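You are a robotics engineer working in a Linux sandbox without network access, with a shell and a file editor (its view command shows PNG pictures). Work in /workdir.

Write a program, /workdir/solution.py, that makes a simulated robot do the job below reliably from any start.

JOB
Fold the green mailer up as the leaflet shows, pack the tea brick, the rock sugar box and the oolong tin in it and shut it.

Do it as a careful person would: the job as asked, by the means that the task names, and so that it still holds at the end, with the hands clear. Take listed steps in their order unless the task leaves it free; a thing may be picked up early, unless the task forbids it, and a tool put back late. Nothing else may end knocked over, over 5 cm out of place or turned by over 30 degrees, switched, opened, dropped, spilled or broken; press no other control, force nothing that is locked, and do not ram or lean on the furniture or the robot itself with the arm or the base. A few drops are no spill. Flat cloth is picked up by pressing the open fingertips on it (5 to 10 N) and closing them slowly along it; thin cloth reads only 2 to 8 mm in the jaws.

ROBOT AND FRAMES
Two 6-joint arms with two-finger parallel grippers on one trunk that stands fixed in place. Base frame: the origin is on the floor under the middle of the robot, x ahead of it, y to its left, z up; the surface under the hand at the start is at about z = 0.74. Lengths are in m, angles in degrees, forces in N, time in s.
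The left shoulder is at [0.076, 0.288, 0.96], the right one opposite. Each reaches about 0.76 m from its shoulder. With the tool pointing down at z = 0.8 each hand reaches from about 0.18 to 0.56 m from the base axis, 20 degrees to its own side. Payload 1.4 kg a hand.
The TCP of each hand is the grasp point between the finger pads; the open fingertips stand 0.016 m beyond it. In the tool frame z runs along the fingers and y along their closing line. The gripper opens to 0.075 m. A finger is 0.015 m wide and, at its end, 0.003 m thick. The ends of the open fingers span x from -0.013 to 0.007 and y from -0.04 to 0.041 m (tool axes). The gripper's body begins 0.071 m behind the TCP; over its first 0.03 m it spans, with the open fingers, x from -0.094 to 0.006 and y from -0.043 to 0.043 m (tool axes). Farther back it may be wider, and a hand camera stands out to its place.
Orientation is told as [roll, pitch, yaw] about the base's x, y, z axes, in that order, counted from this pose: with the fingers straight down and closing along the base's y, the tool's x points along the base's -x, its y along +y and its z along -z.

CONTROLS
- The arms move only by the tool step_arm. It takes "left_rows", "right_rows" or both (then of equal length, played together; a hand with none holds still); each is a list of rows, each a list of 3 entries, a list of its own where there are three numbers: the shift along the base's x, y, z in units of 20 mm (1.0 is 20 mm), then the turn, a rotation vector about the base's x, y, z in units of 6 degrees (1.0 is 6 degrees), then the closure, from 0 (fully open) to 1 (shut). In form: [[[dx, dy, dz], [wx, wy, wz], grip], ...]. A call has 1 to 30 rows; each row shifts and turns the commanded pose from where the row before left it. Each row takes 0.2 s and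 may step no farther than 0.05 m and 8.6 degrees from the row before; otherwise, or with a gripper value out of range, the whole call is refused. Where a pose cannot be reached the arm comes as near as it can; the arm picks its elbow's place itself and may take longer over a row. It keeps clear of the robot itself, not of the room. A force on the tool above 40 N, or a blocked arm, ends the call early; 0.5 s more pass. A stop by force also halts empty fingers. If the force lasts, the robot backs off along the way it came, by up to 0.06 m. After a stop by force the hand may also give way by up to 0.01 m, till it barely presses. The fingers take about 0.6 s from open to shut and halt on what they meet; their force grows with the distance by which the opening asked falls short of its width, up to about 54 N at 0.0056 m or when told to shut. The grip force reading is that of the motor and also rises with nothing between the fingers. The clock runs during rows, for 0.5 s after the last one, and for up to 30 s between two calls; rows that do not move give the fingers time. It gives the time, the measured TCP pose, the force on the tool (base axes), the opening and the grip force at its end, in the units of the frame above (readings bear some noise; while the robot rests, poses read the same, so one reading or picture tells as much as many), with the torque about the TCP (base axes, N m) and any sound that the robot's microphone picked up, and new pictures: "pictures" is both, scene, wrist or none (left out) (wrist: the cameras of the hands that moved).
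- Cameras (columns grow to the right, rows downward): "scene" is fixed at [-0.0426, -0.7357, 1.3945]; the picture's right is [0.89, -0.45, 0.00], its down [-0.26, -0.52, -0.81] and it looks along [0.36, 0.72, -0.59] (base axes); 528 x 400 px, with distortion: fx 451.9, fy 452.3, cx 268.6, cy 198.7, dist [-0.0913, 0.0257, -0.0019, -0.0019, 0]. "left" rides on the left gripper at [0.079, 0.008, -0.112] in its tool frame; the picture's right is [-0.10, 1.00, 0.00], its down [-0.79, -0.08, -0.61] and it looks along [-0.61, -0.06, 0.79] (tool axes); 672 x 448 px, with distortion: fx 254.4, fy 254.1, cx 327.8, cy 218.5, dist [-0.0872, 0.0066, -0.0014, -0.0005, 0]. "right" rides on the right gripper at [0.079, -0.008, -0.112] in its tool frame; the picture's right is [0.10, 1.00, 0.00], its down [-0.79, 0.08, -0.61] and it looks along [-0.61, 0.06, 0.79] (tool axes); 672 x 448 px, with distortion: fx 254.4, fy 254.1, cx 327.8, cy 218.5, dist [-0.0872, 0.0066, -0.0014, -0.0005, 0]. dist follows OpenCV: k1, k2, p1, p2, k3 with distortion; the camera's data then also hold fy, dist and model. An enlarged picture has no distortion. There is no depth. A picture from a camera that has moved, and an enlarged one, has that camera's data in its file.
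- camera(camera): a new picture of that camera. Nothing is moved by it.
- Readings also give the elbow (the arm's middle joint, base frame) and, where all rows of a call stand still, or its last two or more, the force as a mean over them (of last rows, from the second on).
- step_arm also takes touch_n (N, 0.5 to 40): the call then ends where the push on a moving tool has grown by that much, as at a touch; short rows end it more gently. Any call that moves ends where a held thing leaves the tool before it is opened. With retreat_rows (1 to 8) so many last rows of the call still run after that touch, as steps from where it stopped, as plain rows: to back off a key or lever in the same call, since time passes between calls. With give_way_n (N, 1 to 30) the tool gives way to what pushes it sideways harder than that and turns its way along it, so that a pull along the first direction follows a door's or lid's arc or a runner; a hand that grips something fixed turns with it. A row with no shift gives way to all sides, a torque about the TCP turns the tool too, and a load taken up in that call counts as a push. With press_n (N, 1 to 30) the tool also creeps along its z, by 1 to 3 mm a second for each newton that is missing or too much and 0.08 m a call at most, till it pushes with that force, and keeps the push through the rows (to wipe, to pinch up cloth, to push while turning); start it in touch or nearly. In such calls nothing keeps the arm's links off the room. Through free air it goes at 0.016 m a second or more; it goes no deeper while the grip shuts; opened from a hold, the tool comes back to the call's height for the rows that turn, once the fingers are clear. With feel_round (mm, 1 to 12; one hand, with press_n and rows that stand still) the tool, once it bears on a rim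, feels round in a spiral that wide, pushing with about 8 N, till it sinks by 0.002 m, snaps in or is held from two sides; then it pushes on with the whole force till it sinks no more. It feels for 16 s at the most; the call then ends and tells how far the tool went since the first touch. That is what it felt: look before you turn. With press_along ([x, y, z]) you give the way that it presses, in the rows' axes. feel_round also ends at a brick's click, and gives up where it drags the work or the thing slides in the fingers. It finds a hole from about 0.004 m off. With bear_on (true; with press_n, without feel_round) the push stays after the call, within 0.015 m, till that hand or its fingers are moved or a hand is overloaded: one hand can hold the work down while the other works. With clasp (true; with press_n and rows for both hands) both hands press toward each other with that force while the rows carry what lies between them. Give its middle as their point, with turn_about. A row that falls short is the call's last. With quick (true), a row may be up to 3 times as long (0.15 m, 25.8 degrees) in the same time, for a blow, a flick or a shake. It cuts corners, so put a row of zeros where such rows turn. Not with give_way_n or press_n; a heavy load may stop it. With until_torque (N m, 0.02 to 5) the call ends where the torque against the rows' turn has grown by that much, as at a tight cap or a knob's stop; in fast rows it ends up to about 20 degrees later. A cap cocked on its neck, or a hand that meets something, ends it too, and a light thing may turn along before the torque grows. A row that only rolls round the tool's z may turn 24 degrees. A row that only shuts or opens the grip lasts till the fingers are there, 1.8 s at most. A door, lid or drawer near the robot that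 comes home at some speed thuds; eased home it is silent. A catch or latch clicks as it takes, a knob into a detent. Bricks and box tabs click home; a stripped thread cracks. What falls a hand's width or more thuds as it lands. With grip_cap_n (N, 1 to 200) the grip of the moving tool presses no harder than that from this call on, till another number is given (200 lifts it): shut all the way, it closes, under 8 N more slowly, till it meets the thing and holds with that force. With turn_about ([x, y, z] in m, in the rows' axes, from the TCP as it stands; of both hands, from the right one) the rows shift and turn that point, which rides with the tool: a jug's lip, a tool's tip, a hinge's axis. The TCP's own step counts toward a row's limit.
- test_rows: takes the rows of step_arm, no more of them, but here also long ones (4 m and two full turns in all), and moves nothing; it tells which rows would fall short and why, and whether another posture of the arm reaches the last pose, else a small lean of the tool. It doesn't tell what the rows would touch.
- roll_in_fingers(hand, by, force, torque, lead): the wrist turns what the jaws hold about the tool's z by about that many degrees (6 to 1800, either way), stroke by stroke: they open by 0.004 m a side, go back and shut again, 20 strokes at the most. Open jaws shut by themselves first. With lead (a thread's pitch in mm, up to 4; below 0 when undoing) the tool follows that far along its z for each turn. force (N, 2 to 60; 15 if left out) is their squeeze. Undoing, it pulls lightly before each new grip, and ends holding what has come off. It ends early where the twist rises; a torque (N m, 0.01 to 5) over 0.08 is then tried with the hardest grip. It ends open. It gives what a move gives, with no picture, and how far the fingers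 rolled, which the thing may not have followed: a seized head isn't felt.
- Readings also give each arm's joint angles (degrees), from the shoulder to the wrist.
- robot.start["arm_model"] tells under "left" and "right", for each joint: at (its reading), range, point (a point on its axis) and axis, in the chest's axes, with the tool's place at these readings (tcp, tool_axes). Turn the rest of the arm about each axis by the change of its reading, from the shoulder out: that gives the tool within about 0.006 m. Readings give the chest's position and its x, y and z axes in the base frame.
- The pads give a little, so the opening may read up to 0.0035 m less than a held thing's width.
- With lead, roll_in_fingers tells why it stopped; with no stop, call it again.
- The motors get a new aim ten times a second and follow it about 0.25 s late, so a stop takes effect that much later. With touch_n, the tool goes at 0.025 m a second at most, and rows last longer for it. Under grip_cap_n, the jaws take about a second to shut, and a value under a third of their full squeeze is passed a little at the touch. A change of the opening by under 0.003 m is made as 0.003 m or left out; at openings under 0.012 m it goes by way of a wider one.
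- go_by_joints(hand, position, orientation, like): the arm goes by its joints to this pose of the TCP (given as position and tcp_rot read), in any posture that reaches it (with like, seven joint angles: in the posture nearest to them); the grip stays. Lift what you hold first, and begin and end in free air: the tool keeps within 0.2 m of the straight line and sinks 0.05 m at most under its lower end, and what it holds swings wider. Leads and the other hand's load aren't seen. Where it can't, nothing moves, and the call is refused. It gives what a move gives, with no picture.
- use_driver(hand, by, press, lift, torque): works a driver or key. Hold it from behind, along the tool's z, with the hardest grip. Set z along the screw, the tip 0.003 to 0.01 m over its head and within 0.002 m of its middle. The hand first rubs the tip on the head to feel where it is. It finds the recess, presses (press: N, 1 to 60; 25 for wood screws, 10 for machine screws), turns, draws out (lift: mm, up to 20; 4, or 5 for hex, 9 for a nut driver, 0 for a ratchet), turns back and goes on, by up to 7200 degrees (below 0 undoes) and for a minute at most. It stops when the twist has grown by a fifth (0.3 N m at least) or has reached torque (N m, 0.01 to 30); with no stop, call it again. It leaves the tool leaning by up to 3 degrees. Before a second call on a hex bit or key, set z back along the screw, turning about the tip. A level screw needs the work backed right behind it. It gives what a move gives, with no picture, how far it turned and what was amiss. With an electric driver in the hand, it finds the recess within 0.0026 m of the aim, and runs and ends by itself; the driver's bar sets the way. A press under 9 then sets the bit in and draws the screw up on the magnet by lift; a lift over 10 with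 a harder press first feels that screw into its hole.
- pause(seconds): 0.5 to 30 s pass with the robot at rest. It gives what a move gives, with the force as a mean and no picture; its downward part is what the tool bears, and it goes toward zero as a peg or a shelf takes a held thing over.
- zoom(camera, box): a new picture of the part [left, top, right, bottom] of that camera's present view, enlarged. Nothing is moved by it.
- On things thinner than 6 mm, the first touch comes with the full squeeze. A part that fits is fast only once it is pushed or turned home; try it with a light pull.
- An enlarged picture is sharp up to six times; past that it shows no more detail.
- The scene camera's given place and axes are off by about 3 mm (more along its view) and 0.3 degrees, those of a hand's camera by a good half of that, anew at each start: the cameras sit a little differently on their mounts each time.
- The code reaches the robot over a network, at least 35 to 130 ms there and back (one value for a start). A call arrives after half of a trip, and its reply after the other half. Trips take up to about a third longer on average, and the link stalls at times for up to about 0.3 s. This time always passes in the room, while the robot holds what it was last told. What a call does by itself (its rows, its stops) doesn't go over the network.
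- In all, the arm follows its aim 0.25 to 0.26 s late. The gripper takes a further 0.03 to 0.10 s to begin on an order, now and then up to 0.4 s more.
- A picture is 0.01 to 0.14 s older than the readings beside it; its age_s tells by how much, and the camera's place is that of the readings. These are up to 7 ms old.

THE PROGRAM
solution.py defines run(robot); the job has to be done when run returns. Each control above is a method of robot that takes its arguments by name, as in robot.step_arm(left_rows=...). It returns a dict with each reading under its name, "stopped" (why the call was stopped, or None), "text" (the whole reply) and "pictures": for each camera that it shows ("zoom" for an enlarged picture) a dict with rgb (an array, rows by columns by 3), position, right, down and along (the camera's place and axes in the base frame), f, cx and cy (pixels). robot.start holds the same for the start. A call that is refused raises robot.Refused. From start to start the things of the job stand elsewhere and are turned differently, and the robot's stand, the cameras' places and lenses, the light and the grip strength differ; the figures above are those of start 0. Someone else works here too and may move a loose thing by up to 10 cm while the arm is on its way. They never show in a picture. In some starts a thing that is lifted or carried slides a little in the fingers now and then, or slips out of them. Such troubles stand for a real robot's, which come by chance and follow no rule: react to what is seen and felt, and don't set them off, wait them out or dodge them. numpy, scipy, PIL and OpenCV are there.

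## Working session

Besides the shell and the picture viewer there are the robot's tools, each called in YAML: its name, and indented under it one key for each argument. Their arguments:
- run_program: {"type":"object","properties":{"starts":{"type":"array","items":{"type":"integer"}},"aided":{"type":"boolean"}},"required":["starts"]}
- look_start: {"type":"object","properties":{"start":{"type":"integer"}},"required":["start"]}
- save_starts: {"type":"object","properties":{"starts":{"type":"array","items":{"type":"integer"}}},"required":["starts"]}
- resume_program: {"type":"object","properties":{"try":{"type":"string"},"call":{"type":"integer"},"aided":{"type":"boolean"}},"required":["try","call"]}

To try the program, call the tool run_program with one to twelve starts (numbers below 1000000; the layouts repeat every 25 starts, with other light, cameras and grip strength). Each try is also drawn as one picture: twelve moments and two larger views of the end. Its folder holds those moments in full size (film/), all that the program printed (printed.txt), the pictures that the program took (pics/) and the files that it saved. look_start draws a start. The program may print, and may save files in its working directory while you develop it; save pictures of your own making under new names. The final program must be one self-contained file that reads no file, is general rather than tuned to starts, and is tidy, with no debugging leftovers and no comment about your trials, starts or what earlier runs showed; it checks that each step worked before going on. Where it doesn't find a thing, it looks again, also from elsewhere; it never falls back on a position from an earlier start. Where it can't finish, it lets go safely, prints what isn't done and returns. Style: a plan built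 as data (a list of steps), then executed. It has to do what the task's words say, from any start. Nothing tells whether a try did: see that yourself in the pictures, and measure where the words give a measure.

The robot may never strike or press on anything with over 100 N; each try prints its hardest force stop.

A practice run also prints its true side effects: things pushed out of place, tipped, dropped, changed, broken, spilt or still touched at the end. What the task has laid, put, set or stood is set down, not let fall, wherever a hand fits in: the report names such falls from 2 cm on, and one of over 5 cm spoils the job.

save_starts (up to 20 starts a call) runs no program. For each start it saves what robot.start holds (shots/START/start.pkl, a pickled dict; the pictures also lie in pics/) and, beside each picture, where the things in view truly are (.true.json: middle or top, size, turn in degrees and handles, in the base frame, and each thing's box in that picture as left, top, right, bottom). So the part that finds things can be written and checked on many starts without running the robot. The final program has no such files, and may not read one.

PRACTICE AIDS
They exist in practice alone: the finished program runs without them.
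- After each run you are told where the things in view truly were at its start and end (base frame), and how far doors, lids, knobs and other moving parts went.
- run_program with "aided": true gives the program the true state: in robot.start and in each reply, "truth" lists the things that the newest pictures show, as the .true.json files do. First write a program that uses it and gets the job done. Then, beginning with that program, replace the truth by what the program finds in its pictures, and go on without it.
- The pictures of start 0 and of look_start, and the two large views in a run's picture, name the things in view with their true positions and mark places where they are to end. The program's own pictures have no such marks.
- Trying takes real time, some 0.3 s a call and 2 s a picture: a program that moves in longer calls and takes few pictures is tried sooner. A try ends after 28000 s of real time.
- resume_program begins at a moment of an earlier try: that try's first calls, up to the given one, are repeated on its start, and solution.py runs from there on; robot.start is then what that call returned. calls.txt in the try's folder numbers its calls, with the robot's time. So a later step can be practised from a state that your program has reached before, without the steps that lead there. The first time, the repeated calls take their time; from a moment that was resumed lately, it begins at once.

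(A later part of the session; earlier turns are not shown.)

```bash
cd /workdir && wc -l src/*.py && cat src/h_sides.py
```

```text
  148 src/a_geom.py
  276 src/b_rig.py
  279 src/c_box.py
   86 src/d_look.py
   81 src/d_things.py
  113 src/e_job.py
  191 src/e_things.py
   67 src/f_lay.py
  172 src/g_walls.py
  254 src/h_sides.py
   23 src/i_pack.py
  216 src/j_close.py
   63 src/z_plan.py
 1969 total
# ---------------------------------------------------------------- ears and side walls

FACING = pose([430, 0, TABLE], rz(-90))
CARD_GRIP = 25


def front_wall_grip(mailer, x, heel, lean):
    """Jaws over the top of the front wall at x, their heel toward this end of it and raised by lean."""
    frame = mailer.frames()[INDEX["front"]]
    along, down = -heel * frame[:3, 0], frame[:3, 1]
    return pose(apply(frame, [x, -94, CARD / 2]), np.array([along, np.cross(down, along), down]).T @ ry(-lean))


def has_card(hand):
    return 0.4 < hand.opening < 7


def take_front_wall(job, hand, tip):
    rig, up = job.rig, -job.mailer.frames()[INDEX["front"]][:3, 1]
    rig.travel(hand, pose(48 * up) @ tip, closure(32))
    rig.settle(hand)
    rig.move({hand: tip}, pace=15)
    rig.set_grip(hand, SHUT, CARD_GRIP)
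    if not has_card(hand):
        raise Trouble("the front wall isn't in the jaws")


def leave_front_wall(job, hand):
    job.rig.set_grip(hand, closure(26))
    job.rig.move({hand: pose([0, 0, 55]) @ hand.aim}, may_stop=True)


def face_robot(job, attempt):
    """Turn and shift the box by its front wall, taking a new hold where the wrist can't turn on."""
    rig = job.rig
    for _ in range(5):
        now = job.mailer.level()
        distance, angle = gap(now, FACING)
        if distance < 12 and angle < 4:
            return
        motions = [blend(now, FACING, share) @ inverse(now) for share in np.linspace(0, 1, 13)]
        choices = []
        for hand, heel, lean in product(rig.hands, (1, -1), (10, 30)):
            tip = front_wall_grip(job.mailer, -26 * heel, heel, lean)
            rooms = np.minimum.accumulate([min(hand.room(m @ tip), hand.room(pose([0, 0, 55]) @ m @ tip)) for m in motions])
            if tip[1, 3] * hand.side > -45:
                choices.append(((rooms > 4).sum(), rooms[0], hand, tip))
        count, _, hand, tip = max(choices, key=lambda choice: choice[:2])
        if count < 2:
            raise Trouble("neither hand reaches the front wall")
        job.stand_back(rig.other(hand))
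        take_front_wall(job, hand, tip)
        rig.move({hand: [pose([0, 0, 1]) @ motion @ tip for motion in motions[:count]]}, pace=15, rest=1, may_stop=True)
        leave_front_wall(job, hand)
        job.mailer.pose = motions[count - 1] @ job.mailer.pose
        job.believe(job.mailer)
        job.stand_back()
        job.look({"front": (65, 100)}, shift=12)
    raise Trouble("the box doesn't come to face the robot")


def hold_base(job, crease, inside, roll):
    """The helper holds the base down, this far from the crease."""
    holder = crease.way([-12, inside, 1], -roll, -24)
    job.stand_back(crease.hand)
    hold_down(job.rig, crease.helper, holder, 18)


def leave_base(job, crease):
    helper = crease.helper
    job.rig.move({helper: [helper.aim, pose([-10, 0, 70]) @ helper.aim]})


def fold_ear(job, attempt, side, end):
    """Push the ear round, well past square, so that it springs back to lie along the side."""
    rig, name, peak = job.rig, f"{side} {end} ear", 150
    for _ in range(3):
        rest = job.mailer[name]
        if rest > 68:
            return
        crease = Crease(job, f"{side} wall")
        hand = crease.hand

        def pushed(angle, share=1, beyond=0):
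            """Behind a back ear, the gripper's heel is turned away from the wing above it."""
            frame = job.mailer.folded({name: angle}).frame(name)
            under_wing = np.interp(angle, [20, 80], [end == "back", 0])
            point = apply(frame, [-(138 + 3 * under_wing + beyond) * SIDE[side], 88 if end == "back" else -88, -5])
            force = share * 0.28 * crease_moment(angle, rest) / 42 * frame[:3, 2]
            pitch = np.interp(angle, [40, 150], [-10, -22]) if end == "back" else 0
            return crease.way(crease.local(point), 48 + 4 * under_wing, pitch, 90 + 30 * under_wing, push=force @ crease.axes)

        hold_base(job, crease, 108, 15)
        rig.travel(hand, pushed(rest - 10, beyond=43).tip, SHUT)
        rig.settle(hand)
        rig.move({hand: [pushed(rest - 14, beyond=20)] + [pushed(angle) for angle in span(rest - 16, peak, 9)]}, pace=14, rest=2)
        tell('peak')
        rig.move({hand: [pushed(angle, 0.4) for angle in span(peak, 70, 12)]}, pace=20)
        rig.move({hand: hand.aim @ pose([0, 0, -60])})
        leave_base(job, crease)
        job.mailer[name] = 0.6 * peak - 10
        job.believe(job.mailer)
        job.stand_back()
        job.look({name: (rest - 10, 105), end: (60, 100)})
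        peak = min(peak + (84 - job.mailer[name]) / 0.6, 185)
    raise Trouble(f"the {name} doesn't stay in")


def corner_grip(mailer, side, panel, point, lean):
    """Jaws over the upper edge of an ear or a wing, leaning away from its crease so that their heel clears the lid."""
    frame = mailer.frame(f"{side} {panel}")
    out, up = -SIDE[side] * frame[:3, 0], frame[:3, 1]
    axes = np.array([out, np.cross(-up, out), -up]).T @ ry(-lean)
    return pose(apply(frame, [-SIDE[side] * point[0], point[1], CARD / 2]), axes)


def square_back(job, hand):
    """Draw the back wall upright by this hand's back ear, and go on holding the box down by it."""
    rig, start = job.rig, job.mailer["back"]

    def gripped(angle):
        return corner_grip(job.mailer.folded({"back": angle}), hand.name, "back ear", (138, 90), 42)

    rig.travel(hand, gripped(start) @ pose([0, 0, -45]), closure(36))
    rig.settle(hand)
    rig.move({hand: gripped(start)}, pace=15)
    rig.set_grip(hand, SHUT, 1.5 * CARD_GRIP)
    if not 0.4 < hand.opening < 12:
        raise Trouble("the back ear isn't in the jaws")
    rig.move({hand: [Way(gripped(angle), (0, 0, -12)) for angle in span(start, 91, 4)]}, pace=10, rest=2)
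    rig.move({hand: Way(gripped(90), (0, 0, -4.5))}, rest=1)
    job.believe(job.mailer.folded({"back": 90}))


CHAIN_ALONG = -30
SQUEEZES = (22, 30, 16)     # how low the jaws shut the doubled wall, and how hard they hold it


def chain(side):
    return [f"{side} {name}" for name in ("wall", "top", "inner")]


def on_chain(total):
    """Where a fingertip touches the inner wall when the side's three creases are folded by this much in all."""
    def along(angle):
        return np.array([0, -cos(angle), sin(angle)])

    outer, slope = min(0.75 * total, 90), max(total, 52)
    edge = [CHAIN_ALONG, 0, CARD / 2] + 58.6 * along(outer) + 6.4 * along((outer + total) / 2) + 61.3 * along(total)
    return edge - 22 * along(slope) - 2.5 * inward(slope)


def chain_force(total):
    """Past level, friction lets the fingertip push straight down; the jaws do the rest between them."""
    outer = min(0.75 * total, 90)
    force = 0.6 * max(crease_moment(outer, 0) / 100, crease_moment((total - outer) / 2, 0) / 38)
    return force * inward(min(total, 180))


def seat_tabs(rig, crease, hold):
    """Squeeze the doubled wall low down, then lean the jaws inward: that draws the tabs down into their slots."""
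    hand = crease.hand

    def astride(opening, height, roll=0, press=0):
        return crease.way([CHAIN_ALONG, opening / 2 - 1 + 1.3 * roll, height], roll, -15, push=(0, 0, -press),
                          grip=closure(opening) if opening > 9 else SHUT)

    rig.move({hand: astride(38, 6, press=5)}, pace=6, rest=2)
    tell('low %s' % crease.local(hand.tip[:3, 3]))
    rig.move({hand: astride(38, 9, press=-1)}, pace=6, rest=2)
    tell('raised %s' % crease.local(hand.tip[:3, 3]))
    rig.move({hand: astride(9, 9, press=-1)}, pace=3, rest=3, grip_cap_n=50)
    tell('shut %.1f %s' % (hand.opening, crease.local(hand.tip[:3, 3])))
    if hand.opening < 12:
        rig.move({hand: hand.way}, rest=1, grip_cap_n=hold)
        for end in (8, 15, 22):
            rig.move({hand: [astride(9, 4, -roll, 13) for roll in span(end - 7, end, 3)]}, rest=1, may_stop=True)
            tell('rolled %.1f %s %.1f' % (hand.opening, crease.local(hand.tip[:3, 3]), gap(hand.tip, astride(9, 0).tip)[1]))
    rig.move({hand: [hand.way._replace(grip=closure(30)), astride(30, 3, -8, 6), astride(30, 6)]}, pace=4, rest=1)
    tell('open')


def roll_side(job, attempt, side):
    """Raise the outer wall and roll the inner wall over the ears."""
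    rig, crease = job.rig, Crease(job, f"{side} wall")
    hand, helper = crease.hand, crease.helper

    def rolled(total, opening=0):
        return crease.way(on_chain(total), np.interp(total, [60, 125, 190], [48, 22, 0]), -15, push=chain_force(total),
                          grip=closure(opening), finger=opening / 2)

    def straddled(start, end):
        return [rolled(total, on_chain(total)[1] + np.interp(total, [125, 205, 225], [30, 24, 3]))
                for total in span(start, end, 5)]

    first = 12 if job.mailer[f"{side} wall"] < 22 else 45
    rig.travel(hand, crease.way([CHAIN_ALONG, -150, 30 if first == 12 else 50], 48, -15).tip, SHUT)
    hold = front_wall_grip(job.mailer, 26 * SIDE[side], -SIDE[side], 40)
    take_front_wall(job, helper, hold)
    job.mailer["front"] = 89
    held = front_wall_grip(job.mailer, 26 * SIDE[side], -SIDE[side], 40)
    under = rolled(first).tip
    if first == 12:
        rig.move({helper: Way(pose([0, 0, 42]) @ hold, (0, 0, 0.5))}, pace=15)
    rig.move({hand: [pose(crease.axes @ [0, -25, 2]) @ under, under]}, pace=12, rest=1)
    tell('under')
    rig.move({helper: [hold, Way(held, (0, 0, -12))]}, pace=10, rest=1)
    rig.move({hand: [rolled(total) for total in span(first, 125, 7)] + [rolled(125, opening) for opening in span(0, 54, 9)]
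              + straddled(125, 170)}, pace=16)
    tell('170')
    rig.move({helper: held})
    leave_front_wall(job, helper)
    square_back(job, helper)
    tell('squared %s' % (helper.tip - helper.aim)[:3, 3])
    rig.move({hand: straddled(170, 205)}, pace=16, rest=2)
    tell('205 %s' % (hand.tip - hand.aim)[:3, 3])
    rig.move({hand: straddled(205, 230)}, pace=8, rest=1)
    tell('230 %s' % (hand.tip - hand.aim)[:3, 3])
    for hold in SQUEEZES:
        seat_tabs(rig, crease, hold)
        if rig.clicks:
            break
    rig.move({hand: [way._replace(push=(0, 0, 0)) for way in straddled(230, 140)]}, pace=16)
    tell('up %s' % (helper.tip - helper.aim)[:3, 3])
    rig.move({helper: Way(helper.aim, grip=closure(30))}, rest=1)
    rig.move({helper: helper.aim @ pose([0, 0, -45])}, pace=15)
    tell('free')
    job.believe(job.mailer.folded(dict(zip(chain(side), (90, 80, 100)))))
    job.stand_back()
    job.look({"front": (65, 100), "back": (55, 100)}, shift=12)


def press_ridge(job, side):
    """Press on the inner corner of the side wall's ridge, so that its tabs sit deep."""
    rig, crease = job.rig, Crease(job, f"{side} wall")
    hand, ridge = crease.hand, crease.way([-10, 6, 62], -6, -10, 90).tip
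    rig.travel(hand, pose([0, 0, 15]) @ ridge, closure(40))
    rig.settle(hand)
    rig.move({hand: [ridge, Way(ridge, (0, 0, -20))]}, pace=6, rest=2)
    tell('ridge %s' % (hand.tip - hand.aim)[:3, 3])
    let_up(rig, hand)
    job.stand_back(hand)


def lock_side(job, attempt, side):
    """Roll the side wall over its ears and press it home, till its tabs have clicked."""
    if not attempt:
        job.rig.clicks = 0
    if not job.rig.clicks:
        roll_side(job, attempt, side)
    press_ridge(job, side)
    if not job.rig.clicks:
        raise Trouble("the tabs didn't click home")
    job.mailer.lock(chain(side) + [f"{side} front ear", f"{side} back ear", "front", "back"])
```

```bash
cd /workdir && cat src/b_rig.py
```

```text
# ---------------------------------------------------------------- the grippers' shape, from between the fingertips

def slab(*sections):
    """Corners of a convex part, from its cross-sections (z, least x, most x, least y, most y)."""
    return np.array([(x, y, z) for z, x0, x1, y0, y1 in sections for x in (x0, x1) for y in (y0, y1)], float)


def filled(corners):
    points = [a + share * (b - a) for a in corners for b in corners for share in np.linspace(0, 0.5, 5)]
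    _, first = np.unique(np.round(np.array(points) / 16), axis=0, return_index=True)
    return np.vstack([corners, np.array(points)[first]])


FINGER = [slab((0, -6, 6, 0, 2.5), (-26, -27, 6, 0, 7), (-53, -49, 7, 0, 15)),
          slab((-53, -49, 7, 0, 15), (-73, -95, 8, 0, 22), (-86, -95, 8, 0, 24))]
PALM = [slab((-86, -99, 9, -43, 43), (-109, -99, 9, -43, 43)), slab((-109, -72, -12, -30, 30), (-215, -72, -12, -30, 30)),
        slab((-120, -12, 105, -22, 22), (-155, -12, 105, -22, 22))]
WRIST = slab((-29, 0, 86, -29, 29), (29, 0, 86, -29, 29))     # the fifth joint's motor, in that joint's frame
FINGER_POINTS, PALM_POINTS, WRIST_POINTS = (np.vstack([filled(part) for part in parts]) for parts in (FINGER, PALM, [WRIST]))
FACES = [np.unique(ConvexHull(part).equations.round(6), axis=0) for part in FINGER + PALM + [WRIST]]
CAMERA_PLACE, CAMERA_TILT = np.array([80, 0, -128]), 17
CUBE = slab((-1, -1, 1, -1, 1), (1, -1, 1, -1, 1))


def jaws(finger, opening):
    return [(finger + [0, opening / 2, 0]) * [1, s, 1] for s in (1, -1)]


def tool(roll=0, pitch=0, yaw=0):
    """The tool's axes, turned by yaw about the upright, then leant by pitch about y and by roll about x."""
    return rx(roll) @ ry(pitch) @ rz(yaw) @ DOWN


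def looking_at(target, axes, distance):
    """The fingertip pose from which the hand's camera has the target in the free part of its picture."""
    sight = np.array([-sin(CAMERA_TILT), 0, cos(CAMERA_TILT)])
    return pose(target - axes @ (CAMERA_PLACE + distance * sight), axes)


# ---------------------------------------------------------------- the arms

OPEN, SHUT = 0.0, 1.0
ROW_LIMIT = (48, 8.3)
# A fingertip pose, the force to exert, the closure, and where along the closing line the force acts.
Way = namedtuple("Way", "tip push grip touch", defaults=((0, 0, 0), None, 0))


def closure(opening):
    return float(np.clip(1 - opening / FULL_OPEN, OPEN, SHUT))


class Hand:
    """One arm. Its poses are the true ones of the point between the fingertips."""

    def __init__(self, name, reply):
        self.name, self.side = name, SIDE[name]
        self.offset, self.mount = np.zeros(6), np.eye(4)
        self.read(reply)
        self.eye = inverse(self.reading) @ camera_pose(reply["pictures"][name])
        self.restart(self.reading, closure(self.opening))

    def read(self, reply):
        roll, pitch, yaw = reply[self.name + "_tcp_rot"]
        self.reading = pose(1000 * np.array(reply[self.name + "_position"]), rz(yaw) @ ry(pitch) @ rx(roll) @ DOWN)
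        self.q = joints_for(self.name, self.reading)[0]
        self.opening = 1000 * reply[self.name + "_gripper_width"]

    def restart(self, command, grip):
        """Go on from where the arm stands."""
        self.command, self.way = command, Way(self.tip, np.zeros(3), grip)
        self.goal, self.lean, self.trim = self.q + self.offset, np.zeros(6), np.zeros(3)

    @property
    def aim(self):
        return self.way.tip

    @property
    def tip(self):
        return self.tip_at(self.q + self.offset)

    def tip_at(self, q):
        return links(self.name, q)[-1] @ TIP

    def joints(self, tip):
        return joints_for(self.name, tip @ inverse(TIP))[0]

    def room(self, tip):
        """How far the arm is from its limits, and its wrist from the robot's body, at this pose."""
        wrist = apply(tip, [-43, 0, -182])
        return min(joints_for(self.name, tip @ inverse(TIP))[1],
                   max(wrist[0] - 205, abs(wrist[1]) - 330) / 3)

    def reaches(self, tips):
        """Whether none of these poses is out of reach, or farther out than the present one."""
        return min(map(self.room, tips)) >= min(0, self.room(self.aim) - 1)

    def points(self, tip, opening=None):
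        """Points all over the gripper."""
        opening = self.opening if opening is None else opening
        return np.vstack([apply(tip, np.vstack(jaws(FINGER_POINTS, opening) + [PALM_POINTS])), apply(self.wrist(tip), WRIST_POINTS)])

    def wrist(self, tip):
        return links(self.name, self.joints(tip))[4]

    def margin(self, tip, opening, points):
        """How far the nearest of these points is outside the gripper and the wrist, at least."""
        palm, wrist = apply(inverse(tip), points), apply(inverse(self.wrist(tip)), points)
        jaw = np.c_[palm[:, 0], abs(palm[:, 1]) - opening / 2, palm[:, 2]]
        return min((local @ faces[:, :3].T + faces[:, 3]).max(1).min(initial=99)
                   for local, faces in zip([jaw, jaw, palm, palm, palm, wrist], FACES))

    def parts(self):
        """Corners of the convex parts of the gripper, and of the arm behind it."""
        frames = links(self.name, self.q + self.offset)
        gripper = [jaw for part in FINGER for jaw in jaws(part, self.opening)] + PALM
        arm = [np.vstack([apply(F, CUBE * 42) for F in frames[k:k + 2]]) for k in (1, 2, 3)]
        return [apply(self.tip, part) for part in gripper] + arm + [apply(frames[4], WRIST)]

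    def command_for(self, way):
        """The pose to ask for. It lies beyond the way by what friction and the push take from the soft joints."""
        q = self.joints(pose(self.trim) @ way.tip)
        self.lean = np.clip(self.lean + (q - self.goal) / 0.1, -1, 1)
        self.goal, self.way = q, way
        bent = deflection(self.name, q, apply(way.tip, [0, way.touch, 0]), way.push)
        return links(self.name, q - self.offset + self.lean * JOINT_STICK + bent)[-1]

    def complete(self, ways):
        """The ways with every push and grip filled in, after the present one."""
        out = [self.way]
        for way in ways if isinstance(ways, list) else [ways]:
            way = way if isinstance(way, Way) else Way(way)
            out.append(way._replace(push=np.array(way.push, float), grip=out[-1].grip if way.grip is None else way.grip))
        return out


class Rig:
    """Both arms and the cameras."""

    def __init__(self, robot):
        self.robot = robot
        self.left, self.right = self.hands = [Hand(name, robot.start) for name in HANDS]
        self.obstacles = np.zeros((0, 3))
        self.clicks = 0

    def other(self, hand):
        return self.right if hand is self.left else self.left

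    def note(self, reply):
        for hand in self.hands:
            hand.read(reply)
        self.clicks += str(reply.get("heard")).count("click")

    def move(self, paths, pace=30, rest=0, may_stop=False, **options):
        """Take the hands through their ways in step, pace mm a row. Gives the reason if the robot stopped."""
        paths = {hand: hand.complete(ways) for hand, ways in paths.items()}
        count = max(map(len, paths.values()))
        paths = {hand: ways + ways[-1:] * (count - len(ways)) for hand, ways in paths.items()}
        steps = []
        for k in range(1, count):
            legs = {hand: ways[k - 1:k + 1] for hand, ways in paths.items()}
            rows = max(max(np.divide(gap(a.tip, b.tip), (pace, 5.5))) + np.linalg.norm(b.push - a.push) / 5
                       for a, b in legs.values())
            for share in np.linspace(0, 1, max(1, int(np.ceil(rows - 0.15))) + 1)[1:]:
                steps.append({hand: Way(blend(a.tip, b.tip, share), a.push + share * (b.push - a.push), b.grip,
                                        b.touch or a.touch) for hand, (a, b) in legs.items()})
        steps += steps[-1:] * rest
        if not all(hand.reaches(step[hand].tip for step in steps) for hand in paths):
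            raise Trouble("a pose is out of reach")
        rows, last = [], {hand: hand.command for hand in paths}
        for step in steps:
            commands = {hand: hand.command_for(way) for hand, way in step.items()}
            parts = int(max(max(np.divide(gap(last[hand], commands[hand]), ROW_LIMIT)) for hand in paths)) + 1
            rows += [{hand: (blend(last[hand], commands[hand], (k + 1) / parts), step[hand].grip) for hand in paths}
                     for k in range(parts)]
            last = commands
        for first in range(0, len(rows), 30):
            stop = self.send(rows[first:first + 30], options)
            if stop and not may_stop:
                raise Trouble(f"the arm stopped: {stop}")
            if stop:
                return stop
        return None

    def send(self, rows, options):
        """Play rows of commanded poses and closures. Gives the reason if they didn't run to their end."""
        steps = {}
        for hand in rows[0]:
            poses = [hand.command] + [row[hand][0] for row in rows]
            steps[hand.name + "_rows"] = [[((b - a)[:3, 3] / 20).tolist(), (turn_of(b[:3, :3] @ a[:3, :3].T) / 6).tolist(),
                                           float(row[hand][1])] for a, b, row in zip(poses, poses[1:], rows)]
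        try:
            reply = self.robot.step_arm(pictures="none", **steps, **options)
        except self.robot.Refused as refusal:
            for hand in rows[0]:
                hand.restart(hand.command, closure(hand.opening))
            return str(refusal)
        self.note(reply)
        stop = reply["stopped"] or next((str(value) for key, value in reply.items() if "reach" in key), None)
        for hand, (command, grip) in rows[-1].items():
            hand.command = command
            if stop:
                hand.restart(hand.reading, grip)
        return stop

    def refresh(self, hand):
        """The hand, with readings that are up to date."""
        self.note(self.robot.pause(seconds=0.5))
        return hand

    def settle(self, *hands, within=0.9):
        """In free air: take up what the soft joints leave, till the fingertips are at their aim."""
        for _ in range(3):
            off = [hand for hand in hands if gap(hand.tip, hand.aim)[0] > within]
            if not off:
                return
            for hand in off:
                hand.trim = np.clip(hand.trim + 0.8 * (hand.aim - hand.tip)[:3, 3], -6, 6)
            self.move({hand: hand.aim for hand in off}, rest=1)

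    def set_grip(self, hand, grip, cap=200):
        rows = int(np.ceil(abs(grip - hand.way.grip) * (3 if cap == 200 else 5)))
        return self.move({hand: hand.way._replace(grip=grip)}, rest=rows, may_stop=True, grip_cap_n=cap)

    def travel(self, hand, goal, grip=None, load=np.zeros((0, 3))):
        """Go through free air: up, across and down, no higher than it takes to keep clear of everything."""
        if hand.room(goal) < 0:
            raise Trouble("a pose is out of reach")
        other = self.other(hand)
        things = cKDTree(np.vstack([self.obstacles, other.points(other.tip)]))
        opening = max(hand.opening, 0 if grip is None else FULL_OPEN * (1 - grip))

        def clearance(tip):
            points = np.vstack([hand.points(tip, opening), apply(tip, load)])
            apart = np.linalg.norm(apply(tip, [-43, 0, -140]) - apply(other.aim, [-43, 0, -140])) - 125
            return min(things.query(points, distance_upper_bound=60)[0].min(), points[:, 2].min() - TABLE, apart)

        def raised(tip, level):
            choices = [pose([*tip[:2, 3], level], ry(pitch) @ tip[:3, :3]) for pitch in (0, -15, -30, -45)]
            return tip if tip[2, 3] >= level else next((high for high in choices if hand.room(high) > 5), choices[0])

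        needed = np.array([clearance(hand.aim) - 4, 28, clearance(goal) - 4]).clip(max=28)
        routes = []
        for level in TABLE + np.array([0, 50, 90, 140, 200, 260, 310]):
            a, b = raised(hand.aim, level), raised(goal, level)
            qa, qb = hand.joints(a), hand.joints(b)
            across = [hand.tip_at(qa + s * (qb - qa)) for s in span(0, 1, 4 / (abs(qb - qa).max() + 4))]
            legs = [[blend(p, q, s) for s in span(0, 1, 25 / (gap(p, q)[0] + 25))] for p, q in ((hand.aim, a), (b, goal))]
            if not hand.reaches(across + legs[0] + legs[1]):
                continue
            shares = np.linspace(0, 1, len(across))
            wanted = np.minimum(28, np.minimum(needed[0] + 120 * shares, needed[2] + 120 * shares[::-1]))
            spare = min(min(clearance(tip) - need for tip, need in zip(across, wanted)),
                        *(clearance(tip) - need for leg, need in zip(legs, needed[::2]) for tip in leg))
            routes.append((min(spare, 0), -level, [a, a] + across[1:] + [b, goal]))
            if spare >= 0:
                break
        if not routes or max(routes)[0] < -14:
            raise Trouble(f"the {hand.name} hand has no free way")
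        route = max(routes)[2]
        self.move({hand: [route[0]] + [Way(tip, grip=grip) for tip in route[1:]]}, pace=36, rest=1,
                  **({} if grip is None else {"grip_cap_n": 200}))

    def view(self, hand=None, doubt=(1.5, 0.3)):
        """A picture from this hand's camera, or from the scene camera, with the arms in it masked."""
        camera = hand.name if hand else "scene"
        picture = self.robot.camera(camera=camera)["pictures"][camera]
        where = camera_pose(picture)
        if hand:
            hand.q = joints_for(hand.name, where @ inverse(hand.eye))[0]
            where = hand.tip @ inverse(TIP) @ hand.eye @ hand.mount
        view = View(picture, where, doubt if hand else (4, 0.3))
        for arm in self.hands:
            view.hide(arm.parts()[:5] if arm is hand else arm.parts())
        return view
```

```bash
cd /workdir && cat src/g_walls.py src/e_job.py src/z_plan.py src/f_lay.py
```

```text
# ---------------------------------------------------------------- front and back wall

class Crease:
    """Axes at a crease of the base that runs away from the robot: x along it, y across it to the base's middle, z up.

    hand is the one outside the crease, helper the other. They are mirrored as needed, so a roll above 0
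    always leans the gripper to the outside.
    """

    def __init__(self, job, panel):
        level = job.mailer.level()
        self.origin = apply(level, [*PANELS[INDEX[panel]].hinge, 0])
        inward = (level[:3, 3] - self.origin) / np.linalg.norm(level[:3, 3] - self.origin)
        self.mirror = np.sign(inward[1])
        self.axes = np.array([np.cross(inward, [0, 0, self.mirror]), inward, [0, 0, 1]]).T
        self.hand = job.rig.right if self.mirror > 0 else job.rig.left
        self.helper = job.rig.other(self.hand)

    def way(self, point, roll, pitch=-12, yaw=0, push=(0, 0, 0), grip=None, finger=0):
        """With finger, the point is that of a fingertip this far inward from the middle of the jaws."""
        R = self.axes @ tool(roll, pitch, yaw) @ np.diag([1, self.mirror, 1])
        touch = finger * self.mirror
        return Way(pose(self.origin + self.axes @ point - touch * R[:, 1], R), self.axes @ push, grip, touch)

    def local(self, point):
        return (point - self.origin) @ self.axes

    def angle_at(self, hand):
        """How far a panel is folded that leans on this hand's fingertips."""
        _, y, z = self.local(hand.tip[:3, 3])
        return heading([-y, z - CARD / 2]) + np.degrees(FINGERTIP / np.hypot(y, z))


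FINGERTIP = 3.5
ALONG = -40


def on_panel(angle, radius, x=ALONG):
    """Where fingertips touch the outer face of a panel that is folded by this angle."""
    return np.array([x, -radius * cos(angle) - FINGERTIP * sin(angle), CARD / 2 + radius * sin(angle) - FINGERTIP * cos(angle)])


def inward(angle):
    return np.array([0, sin(angle), cos(angle)])


def crease_moment(angle, rest):
    """About what a long crease resists with, in N mm."""
    return np.clip(6.5 * (angle - rest), 0, 170 + angle)


def hold_down(rig, hand, way, force):
    """Press the shut fingertips on the card."""
    rig.travel(hand, pose([0, 0, 20]) @ way.tip, SHUT)
    rig.move({hand: [way.tip, Way(way.tip, (0, 0, -force))]}, pace=10, rest=1)


def let_up(rig, hand, height=40):
    rig.move({hand: [hand.aim, hand.aim @ pose([0, 0, -height])]})


def pinch_front(job, attempt):
    """Pinch the flat front wall between its edge and the base, and tip the gripper over to start the crease."""
    rig = job.rig
    for tip_over in (28, 42, 42, 42):
        crease = Crease(job, "front")
        hand = crease.hand
        job.stand_back(crease.helper)

        def jaw(z, roll, press=0):
            return crease.way([ALONG, 11.5, z], roll, push=[0, 0, -press], finger=FULL_OPEN / 2)

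        upright = 4 if job.mailer["front"] < 5 else 0
        rig.travel(hand, jaw(22, upright).tip, OPEN)
        rig.settle(hand)
        rig.move({hand: [jaw(1, upright), jaw(1, upright, 22)]}, pace=8, rest=1)
        rig.set_grip(hand, SHUT, cap=15)
        stop = rig.move({hand: [jaw(1, -roll, 22) for roll in span(0, tip_over, 4)]}, rest=1, may_stop=True)
        if not stop:
            rig.move({hand: [jaw(1, -15, 22), jaw(1, -15, 3)]}, may_stop=True)
        rig.set_grip(hand, OPEN)
        rig.move({hand: pose([0, 0, 50]) @ hand.aim})
        rig.travel(hand, crease.way([ALONG, -120, 60], 50).tip, SHUT)
        job.look({"front": (0, 35)}, shift=6)
        if job.mailer["front"] > 17:
            return
    raise Trouble("the front wall doesn't come up")


def tilt_base(job, attempt):
    """Hold the back wall down and raise the whole base by the front wall: that starts the back crease."""
    rig, front, back = job.rig, Crease(job, "front"), Crease(job, "back")
    hand, depth = front.hand, 2 * HALF_WIDTH
    hold_down(rig, back.hand, back.way([ALONG + 20, -16, 1], 38), 14)
    lean = job.mailer["front"] + 5
    rig.travel(hand, front.way([ALONG, -85, 20], 55).tip, SHUT)
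    rig.move({hand: front.way([ALONG, -68, 4], 55)}, pace=10)
    rig.settle(hand)
    touch = on_panel(lean, 36) - [0, depth, 0]

    def raised(angle, force):
        return front.way(rx(-angle) @ touch + [0, depth, 0], np.interp(angle, [30, 100], [55, 35]), push=force * inward(angle + 8))

    rig.move({hand: [front.way([ALONG, touch[1] + depth, 4], 55), raised(0, 0)]}, pace=8)
    rig.move({hand: [raised(angle, min(angle / 7, 2)) for angle in span(0, 100, 6)]}, pace=20, rest=1)
    rig.move({hand: [raised(angle, 0) for angle in span(100, 35, 8)] + [front.way([ALONG, -70, 90], 55)]}, pace=25)

    def lowered(angle):
        return back.way(rx(angle) @ [ALONG + 20, 52, 3], np.interp(angle, [0, 70], [22, 38]))

    rig.move({back.hand: [back.hand.aim, back.way([ALONG + 20, -8, 30], 38)]})
    rig.move({back.hand: [lowered(angle) for angle in span(75, 0, 8)]}, pace=10, rest=2)
    rig.move({back.hand: back.way([ALONG + 20, 70, 90], 22)})
    job.mailer["back"] = 50
    job.believe(job.mailer)
    job.stand_back()
    job.look({"front": (10, 45), "back": (25, 70)}, shift=15)


# where the helper holds the base (from the crease; its roll, pitch and force), and how far out the hand comes in from
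WALL_WORK = {"back": (90, -44, -12, 15, 165), "front": (64, 0, 0, 18, 60)}


def press_over(job, wall, peak):
    """Push the wall over to about this angle and let it spring back. Gives the angle that it reached."""
    rig, crease, rest, radius = job.rig, Crease(job, wall), job.mailer[wall], 43
    hand, helper = crease.hand, crease.helper
    inside, roll, pitch, weight, outside = WALL_WORK[wall]
    holder = crease.way([ALONG + 20, inside, 1], roll, pitch)

    def pushed(angles, extra=0, share=1):
        forces = [share * (crease_moment(angle, rest) / radius + extra) * inward(angle) for angle in angles]
        return {hand: [crease.way(on_panel(angle, radius), np.interp(angle, [75, 150], [55, 40]),
                                  np.interp(angle, [75, 150], [-18, -28]), push=force)
                       for angle, force in zip(angles, forces)],
                helper: [Way(holder.tip, crease.axes @ [0, -0.6 * force[1], -weight]) for force in forces]}

    start = pushed([rest - 13])[hand][0]
    job.stand_back(hand)
    hold_down(rig, helper, holder, weight)
    rig.travel(hand, pose(crease.axes @ [0, -outside, 12]) @ start.tip, SHUT)
    rig.move({hand: [pose(crease.axes @ [0, -30, 0]) @ start.tip, start]}, pace=18)
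    rig.move(pushed(span(rest - 13, peak, 7)), rest=2)
    extra = 0
    for _ in range(5):
        short = peak - crease.angle_at(hand)
        tell('at %.0f extra %.1f' % (peak - short, extra))
        if short < 3:
            break
        extra += min(0.25 * short, 3)
        rig.move(pushed([peak], extra), rest=2)
    reached = crease.angle_at(hand)
    rig.move(pushed(span(peak, 62, 9), share=0.4))
    rig.move({hand: pose(crease.axes @ [0, -90, 15]) @ hand.aim, helper: holder})
    rig.move({helper: pose([0, 0, 70]) @ holder.tip})
    job.mailer[wall] = max(rest, 0.6 * reached - 10)
    job.believe(job.mailer)
    return reached


def stand_wall(job, attempt, wall, peak, least):
    """Over-fold the wall so far that it springs back to nearly upright."""
    for _ in range(3):
        if job.mailer[wall] > least:
            return
        reached = press_over(job, wall, peak)
        job.stand_back()
        job.look({wall: (60, 98), f"left {wall} ear": (-55, 0), f"right {wall} ear": (-55, 0)}, shift=8)
        peak = min(reached + (least + 6 - job.mailer[wall]) / 0.6, 170)
    raise Trouble(f"the {wall} wall doesn't stay up")


# ---------------------------------------------------------------- what is known of the work

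class Job:
    def __init__(self, robot):
        self.rig = Rig(robot)
        self.mailer = Mailer(pose([440, 0, TABLE]))
        self.rounds = []
        self.places, self.last_places = {}, {}

    def believe(self, mailer):
        self.mailer = mailer
        self.rig.obstacles = self.things()

    def things(self, without=None):
        """Points all over the mailer and the items."""
        return np.vstack([self.mailer.cloud()] + [apply(self.places[item.name], body(item) * [share, share, 1])
                                                  for item in ITEMS if item.name in self.places and item is not without
                                                  for share in (1, 0.7, 0.35)])

    def put(self, item, place):
        """Note where the item lies; None if that isn't known."""
        self.places.pop(item.name, None)
        if place is not None:
            self.places[item.name] = self.last_places[item.name] = place
        self.believe(self.mailer)

    def notice(self, view, items=ITEMS):
        """Note the places of those items that the view shows, and give them."""
        spots = {item: spot_item(item, view, self.mailer) for item in items}
        for item, spot in spots.items():
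            if spot:
                self.put(item, spot.place)
        return [item for item in items if spots[item]]

    def look(self, unsure=None, shift=4, states=({},)):
        """Bring the model up to date.

        unsure gives the range of each crease that has been worked on, states the ways in which it may have been left.
        """
        views = [self.rig.view(hand) for hand in self.rig.hands] + [self.rig.view()]
        fit = max((track_mailer(self.mailer.folded(state), views, unsure or {}, shift) for state in states), key=merit)
        if fit.support < 40 or fit.misfit > 0.5:
            raise Trouble("the mailer isn't seen as expected")
        self.believe(fit.mailer)
        return fit

    def let_go(self):
        """Stop pushing, open jaws that hold something, and draw the hands back."""
        rig = self.rig
        rig.refresh(rig.left)
        for hand in rig.hands:
            hand.restart(hand.command, hand.way.grip)
        rig.move({hand: hand.way._replace(grip=closure(hand.opening + 16) if hand.opening > 0.4 else hand.way.grip)
                  for hand in rig.hands}, rest=3, may_stop=True)
        for hand in rig.hands:
            ways = [pose([0, 0, up]) @ hand.aim @ pose([0, 0, -back]) for back, up in ((55, 15), (0, 55), (25, 0))]
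            if hand.aim[2, 3] < TABLE + 200:
                rig.move({hand: next((way for way in ways if hand.room(way) > 1), hand.aim)}, pace=15, may_stop=True)

    def stand_back(self, *hands, grip=None):
        """Take these hands up to their own sides, from where they overlook the work."""
        for hand in hands or self.rig.hands:
            post = looking_at(np.array([400, 70 * hand.side, TABLE]), tool(-40 * hand.side), 420)
            if grip is not None or max(gap(hand.aim, post)) > 1:
                self.rig.travel(hand, post, grip)


def find_blank(job, attempt):
    rig = job.rig
    for hand in rig.hands[::-1]:
        target = np.array([430 + 50 * attempt, 60 * hand.side, TABLE])
        rig.travel(hand, looking_at(target, tool(-20 * hand.side, -12), 440), OPEN)
    doubt = (3, 0.5) if job.rounds else (20, 5)
    views = [rig.view()] + [rig.view(hand, doubt) for hand in rig.hands]
    fit = search_mailer(Mailer(pose([440, 0, TABLE])), views, 240, 180)
    if fit.support < 200 or fit.misfit > 0.5:
        raise Trouble("the flat mailer isn't to be seen")
    job.believe(fit.mailer)


def gauge_arms(job, attempt, postures):
    """Look at the flat blank in many postures: its known outline shows how far the joints' readings are off."""
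    rig, sightings = job.rig, []
    if attempt:
        find_blank(job, 0)
    middle = apply(job.mailer.pose, [0, 60, 0])
    for hand in rig.hands:
        job.stand_back(rig.other(hand))
        for roll, pitch, yaw, distance, ahead in postures:
            axes = tool(-roll * hand.side, pitch, yaw * hand.side)
            choices = [looking_at(middle + [ahead - back, aside * hand.side, 0], axes, distance)
                       for back in (0, 50, 100, 150) for aside in (0, 60, 120)]
            for tip in choices:
                if hand.room(tip) > 6 and hand.points(tip)[:, 0].max() < 620:
                    rig.travel(hand, tip)
                    sightings.append(sight_blank(rig, hand, job.mailer, (4, 1) if job.rounds else (20, 5)))
                    break
    sightings = [s for s in sightings if s]
    if min(sum(s.hand == name for s in sightings) for name in HANDS) < 0.6 * len(postures):
        raise Trouble("the blank was lost from sight")
    rounds = job.rounds + [(job.mailer.pose, sightings)]
    arms, blanks, misfit = solve_arms(rounds)
    if misfit > 4:
        raise Trouble("the blank moved while it was looked at")
    job.rounds = rounds
    for hand in rig.hands:
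        goal = hand.goal - hand.offset
        hand.offset, hand.mount = arms[hand.name]
        hand.goal = goal + hand.offset
        hand.way = hand.way._replace(tip=pose(-hand.trim) @ hand.tip_at(hand.goal))
    job.believe(Mailer(blanks[-1]))


# ---------------------------------------------------------------- the plan

# unsure and states tell Job.look what a step that went wrong may have left behind
Step = namedtuple("Step", "what action settings unsure states", defaults=({}, {}, ({},)))
TRIES = 3

# roll, pitch and yaw of the tool, the camera's distance, and how far beyond the blank's middle it looks
FIRST_LOOKS = [(5, -15, 0, 380, 0), (10, 12, 0, 260, -60), (48, 0, 0, 340, -20), (-12, -20, -35, 290, 50),
               (25, 0, 65, 290, 0), (30, -10, -70, 280, 0)]
SECOND_LOOKS = [(50, -12, 0, 220, -40), (55, 0, 0, 300, 40), (20, -12, 0, 200, 20), (-25, -15, 0, 240, -60),
                (0, -32, 0, 260, 80), (0, 5, 0, 210, -60), (15, -15, 80, 240, 0), (15, -5, -80, 240, 0)]
WALLS = {"front": (0, 100), "back": (0, 100)}

PLAN = [
    Step("find the flat mailer", find_blank, unsure=None),
    Step("gauge the arms", gauge_arms, dict(postures=FIRST_LOOKS), None),
    Step("set aside what is in the way", make_room),
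    Step("lay the blank straight", lay_blank),
    Step("gauge the arms at the work spot", gauge_arms, dict(postures=SECOND_LOOKS), None),
    Step("start the front crease", pinch_front, {}, {"front": (0, 45)}),
    Step("start the back crease", tilt_base, {}, WALLS),
    Step("stand the back wall up", stand_wall, dict(wall="back", peak=147, least=66), WALLS),
    Step("stand the front wall up", stand_wall, dict(wall="front", peak=164, least=76), WALLS),
    Step("turn the front to the robot", face_robot, {}, WALLS),
    *[Step(f"fold the {side} {end} ear in", fold_ear, dict(side=side, end=end), {f"{side} {end} ear": (-40, 105), end: (55, 100)})
      for side in HANDS for end in ("back", "front")],
    *[Step(f"roll the {side} side wall over till it clicks", lock_side, dict(side=side),
           {**dict.fromkeys(chain(side), (0, 100)), "front": (60, 100), "back": (55, 100)},
           [dict(zip(chain(side), angles)) for angles in ((0, 0, 0), (45, 20, 20), (45, 45, 45), (90, 80, 100))])
      for side in HANDS[::-1]],
    Step("set the box straight", face_robot),
    Step("pack the tea brick", pack, dict(item=BRICK, along=49, slide=0)),
    Step("pack the rock sugar box", pack, dict(item=SUGAR, along=-8, slide=7)),
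    Step("pack the oolong tin", pack, dict(item=TIN, along=-55, slide=9)),
    Step("tuck the lid's wings in", tuck_wings, {}, {"lid": (-15, 90), **dict.fromkeys(WINGS, (-10, 92))},
         [{"lid": lid, **dict.fromkeys(WINGS, wing)} for lid, wing in ((0, 0), (15, 50), (65, 88))]),
    Step("bend the flap", bend_flap, {}, LID_FREE),
    Step("tuck the flap in", tuck_flap, {}, LID_FREE, [{"lid": 65, "flap": 25}, {"lid": 62, "flap": 65}, {"lid": 90, "flap": 90}]),
    Step("press the lid home", press_lid, {}, LID_FREE),
]


def perform(job, step):
    """Carry a step out. After trouble: let go, see how things stand, and try again."""
    for attempt in range(TRIES):
        try:
            if attempt and step.unsure is not None:
                job.stand_back()
                job.look(step.unsure, shift=20, states=step.states)
            step.action(job, attempt, **step.settings)
            return True
        except Trouble as trouble:
            print(f"{step.what}: {trouble}")
            job.let_go()
    return False


def run(robot):
    job = Job(robot)
    for k, step in enumerate(PLAN):
        if not perform(job, step):
            print("Not done:", "; ".join(later.what for later in PLAN[k:]))
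            return
# ---------------------------------------------------------------- laying the blank out

WORK_SPOT = np.array([405, 0, TABLE])
BLANK_MIDDLE = np.array([0, 46, 0])
DRAG_WEIGHT = 9


def fingertip(point, hand):
    """The shut fingertips upright over this point of the table, leaning away from the other hand."""
    choices = [pose([*point[:2], TABLE], tool(-roll * hand.side, pitch))
               for roll in (14, 24) for pitch in (-10, -20, -30)]
    return next((tip for tip in choices if hand.room(tip) > 10), choices[-1])


def firm_point(hand, places):
    """Where this hand turns the blank best: far from its middle, near a corner of a panel, and well on the table."""
    points = np.mgrid[-216:217:6, -108:280:6, 0:1].reshape(3, -1).T
    panels = panel_at(points)
    inside = np.all([panel_at(points + 9 * step) == panels for step in CUBE], axis=0) & (panels >= 0)
    boxes = np.array([[extreme([corner[:2] for corner in p.outline], axis=0) for extreme in (np.min, np.max)] for p in PANELS])
    spread = ((points[:, :2] - boxes[panels, 0]) * (boxes[panels, 1] - points[:, :2])).sum(1)
    x, y, _ = np.array([apply(place, points) for place in places]).T
    aside = (y - [apply(place, BLANK_MIDDLE)[1] for place in places]) * hand.side
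    stray = np.max([352 - x, x - 495, 85 - aside, aside - 200, 0 * x], axis=(0, 2))
    return points[np.where(inside, spread / ((points - BLANK_MIDDLE) ** 2 + 1).sum(1) + stray / 20, np.inf).argmin()]


def drag(job, goal, hands):
    """Press the fingertips on the flat blank and take it to the goal pose. One hand only shifts it."""
    rig, start = job.rig, job.mailer.level()
    places = [blend(start @ pose(BLANK_MIDDLE), goal @ pose(BLANK_MIDDLE), s) @ pose(-BLANK_MIDDLE) for s in np.linspace(0, 1, 7)]
    shift = apply(inverse(start), goal[:3, 3])
    paths = {}
    for hand in hands:
        point = firm_point(hand, places) if len(hands) > 1 else BLANK_MIDDLE + 45 * shift / np.linalg.norm(shift)
        spots = np.array([apply(place, point) for place in places])
        axes = min((fingertip(spot, hand)[:3, :3] for spot in spots), key=lambda R: abs(R[2, 2]))
        pulls = np.gradient(spots, axis=0)
        pulls *= 0.48 * DRAG_WEIGHT / (np.linalg.norm(pulls, axis=1)[:, None] + 0.2)
        paths[hand] = [Way(pose(spot + [0, 0, 1], axes), pull - [0, 0, DRAG_WEIGHT]) for spot, pull in zip(spots, pulls)]
        rig.travel(hand, pose([0, 0, 22]) @ paths[hand][0].tip, SHUT)
    rig.move({hand: [ways[0].tip, Way(ways[0].tip, (0, 0, -DRAG_WEIGHT))] for hand, ways in paths.items()}, pace=10, rest=1)
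    rig.move(paths, pace=14, rest=1)
    rig.move({hand: [Way(hand.aim, (0, 0, -4)), hand.aim, pose([0, 0, 40]) @ hand.aim] for hand in paths})
    tell('dragged to %s' % where(Mailer(goal)))
    job.mailer.pose = blend(start, goal, 0.85)


def lay_blank(job, attempt):
    """Bring the blank to the work spot, with its front and back walls to the two hands."""
    rig = job.rig
    for _ in range(8):
        job.stand_back()
        job.look(shift=20)
        now = job.mailer.level()
        middle, twist = apply(now, BLANK_MIDDLE), -wrap(job.mailer.yaw, 180)
        if np.linalg.norm([*(now[:2, 3] - WORK_SPOT[:2]) / [12, 24], twist / 4.5]) < 1 + attempt / 2:
            return
        target = WORK_SPOT + (rz(job.mailer.yaw + twist) @ BLANK_MIDDLE if abs(twist) < 45 else 0)
        shift = target - middle
        if np.linalg.norm(shift) > 75:
            drag(job, pose(shift) @ now, [rig.left if (middle + target)[1] > 0 else rig.right])
        else:
            drag(job, pose(shift) @ about(middle, rz(np.clip(1.1 * twist, -45, 45))) @ now, rig.hands)
    raise Trouble("the blank doesn't come to lie straight")
```

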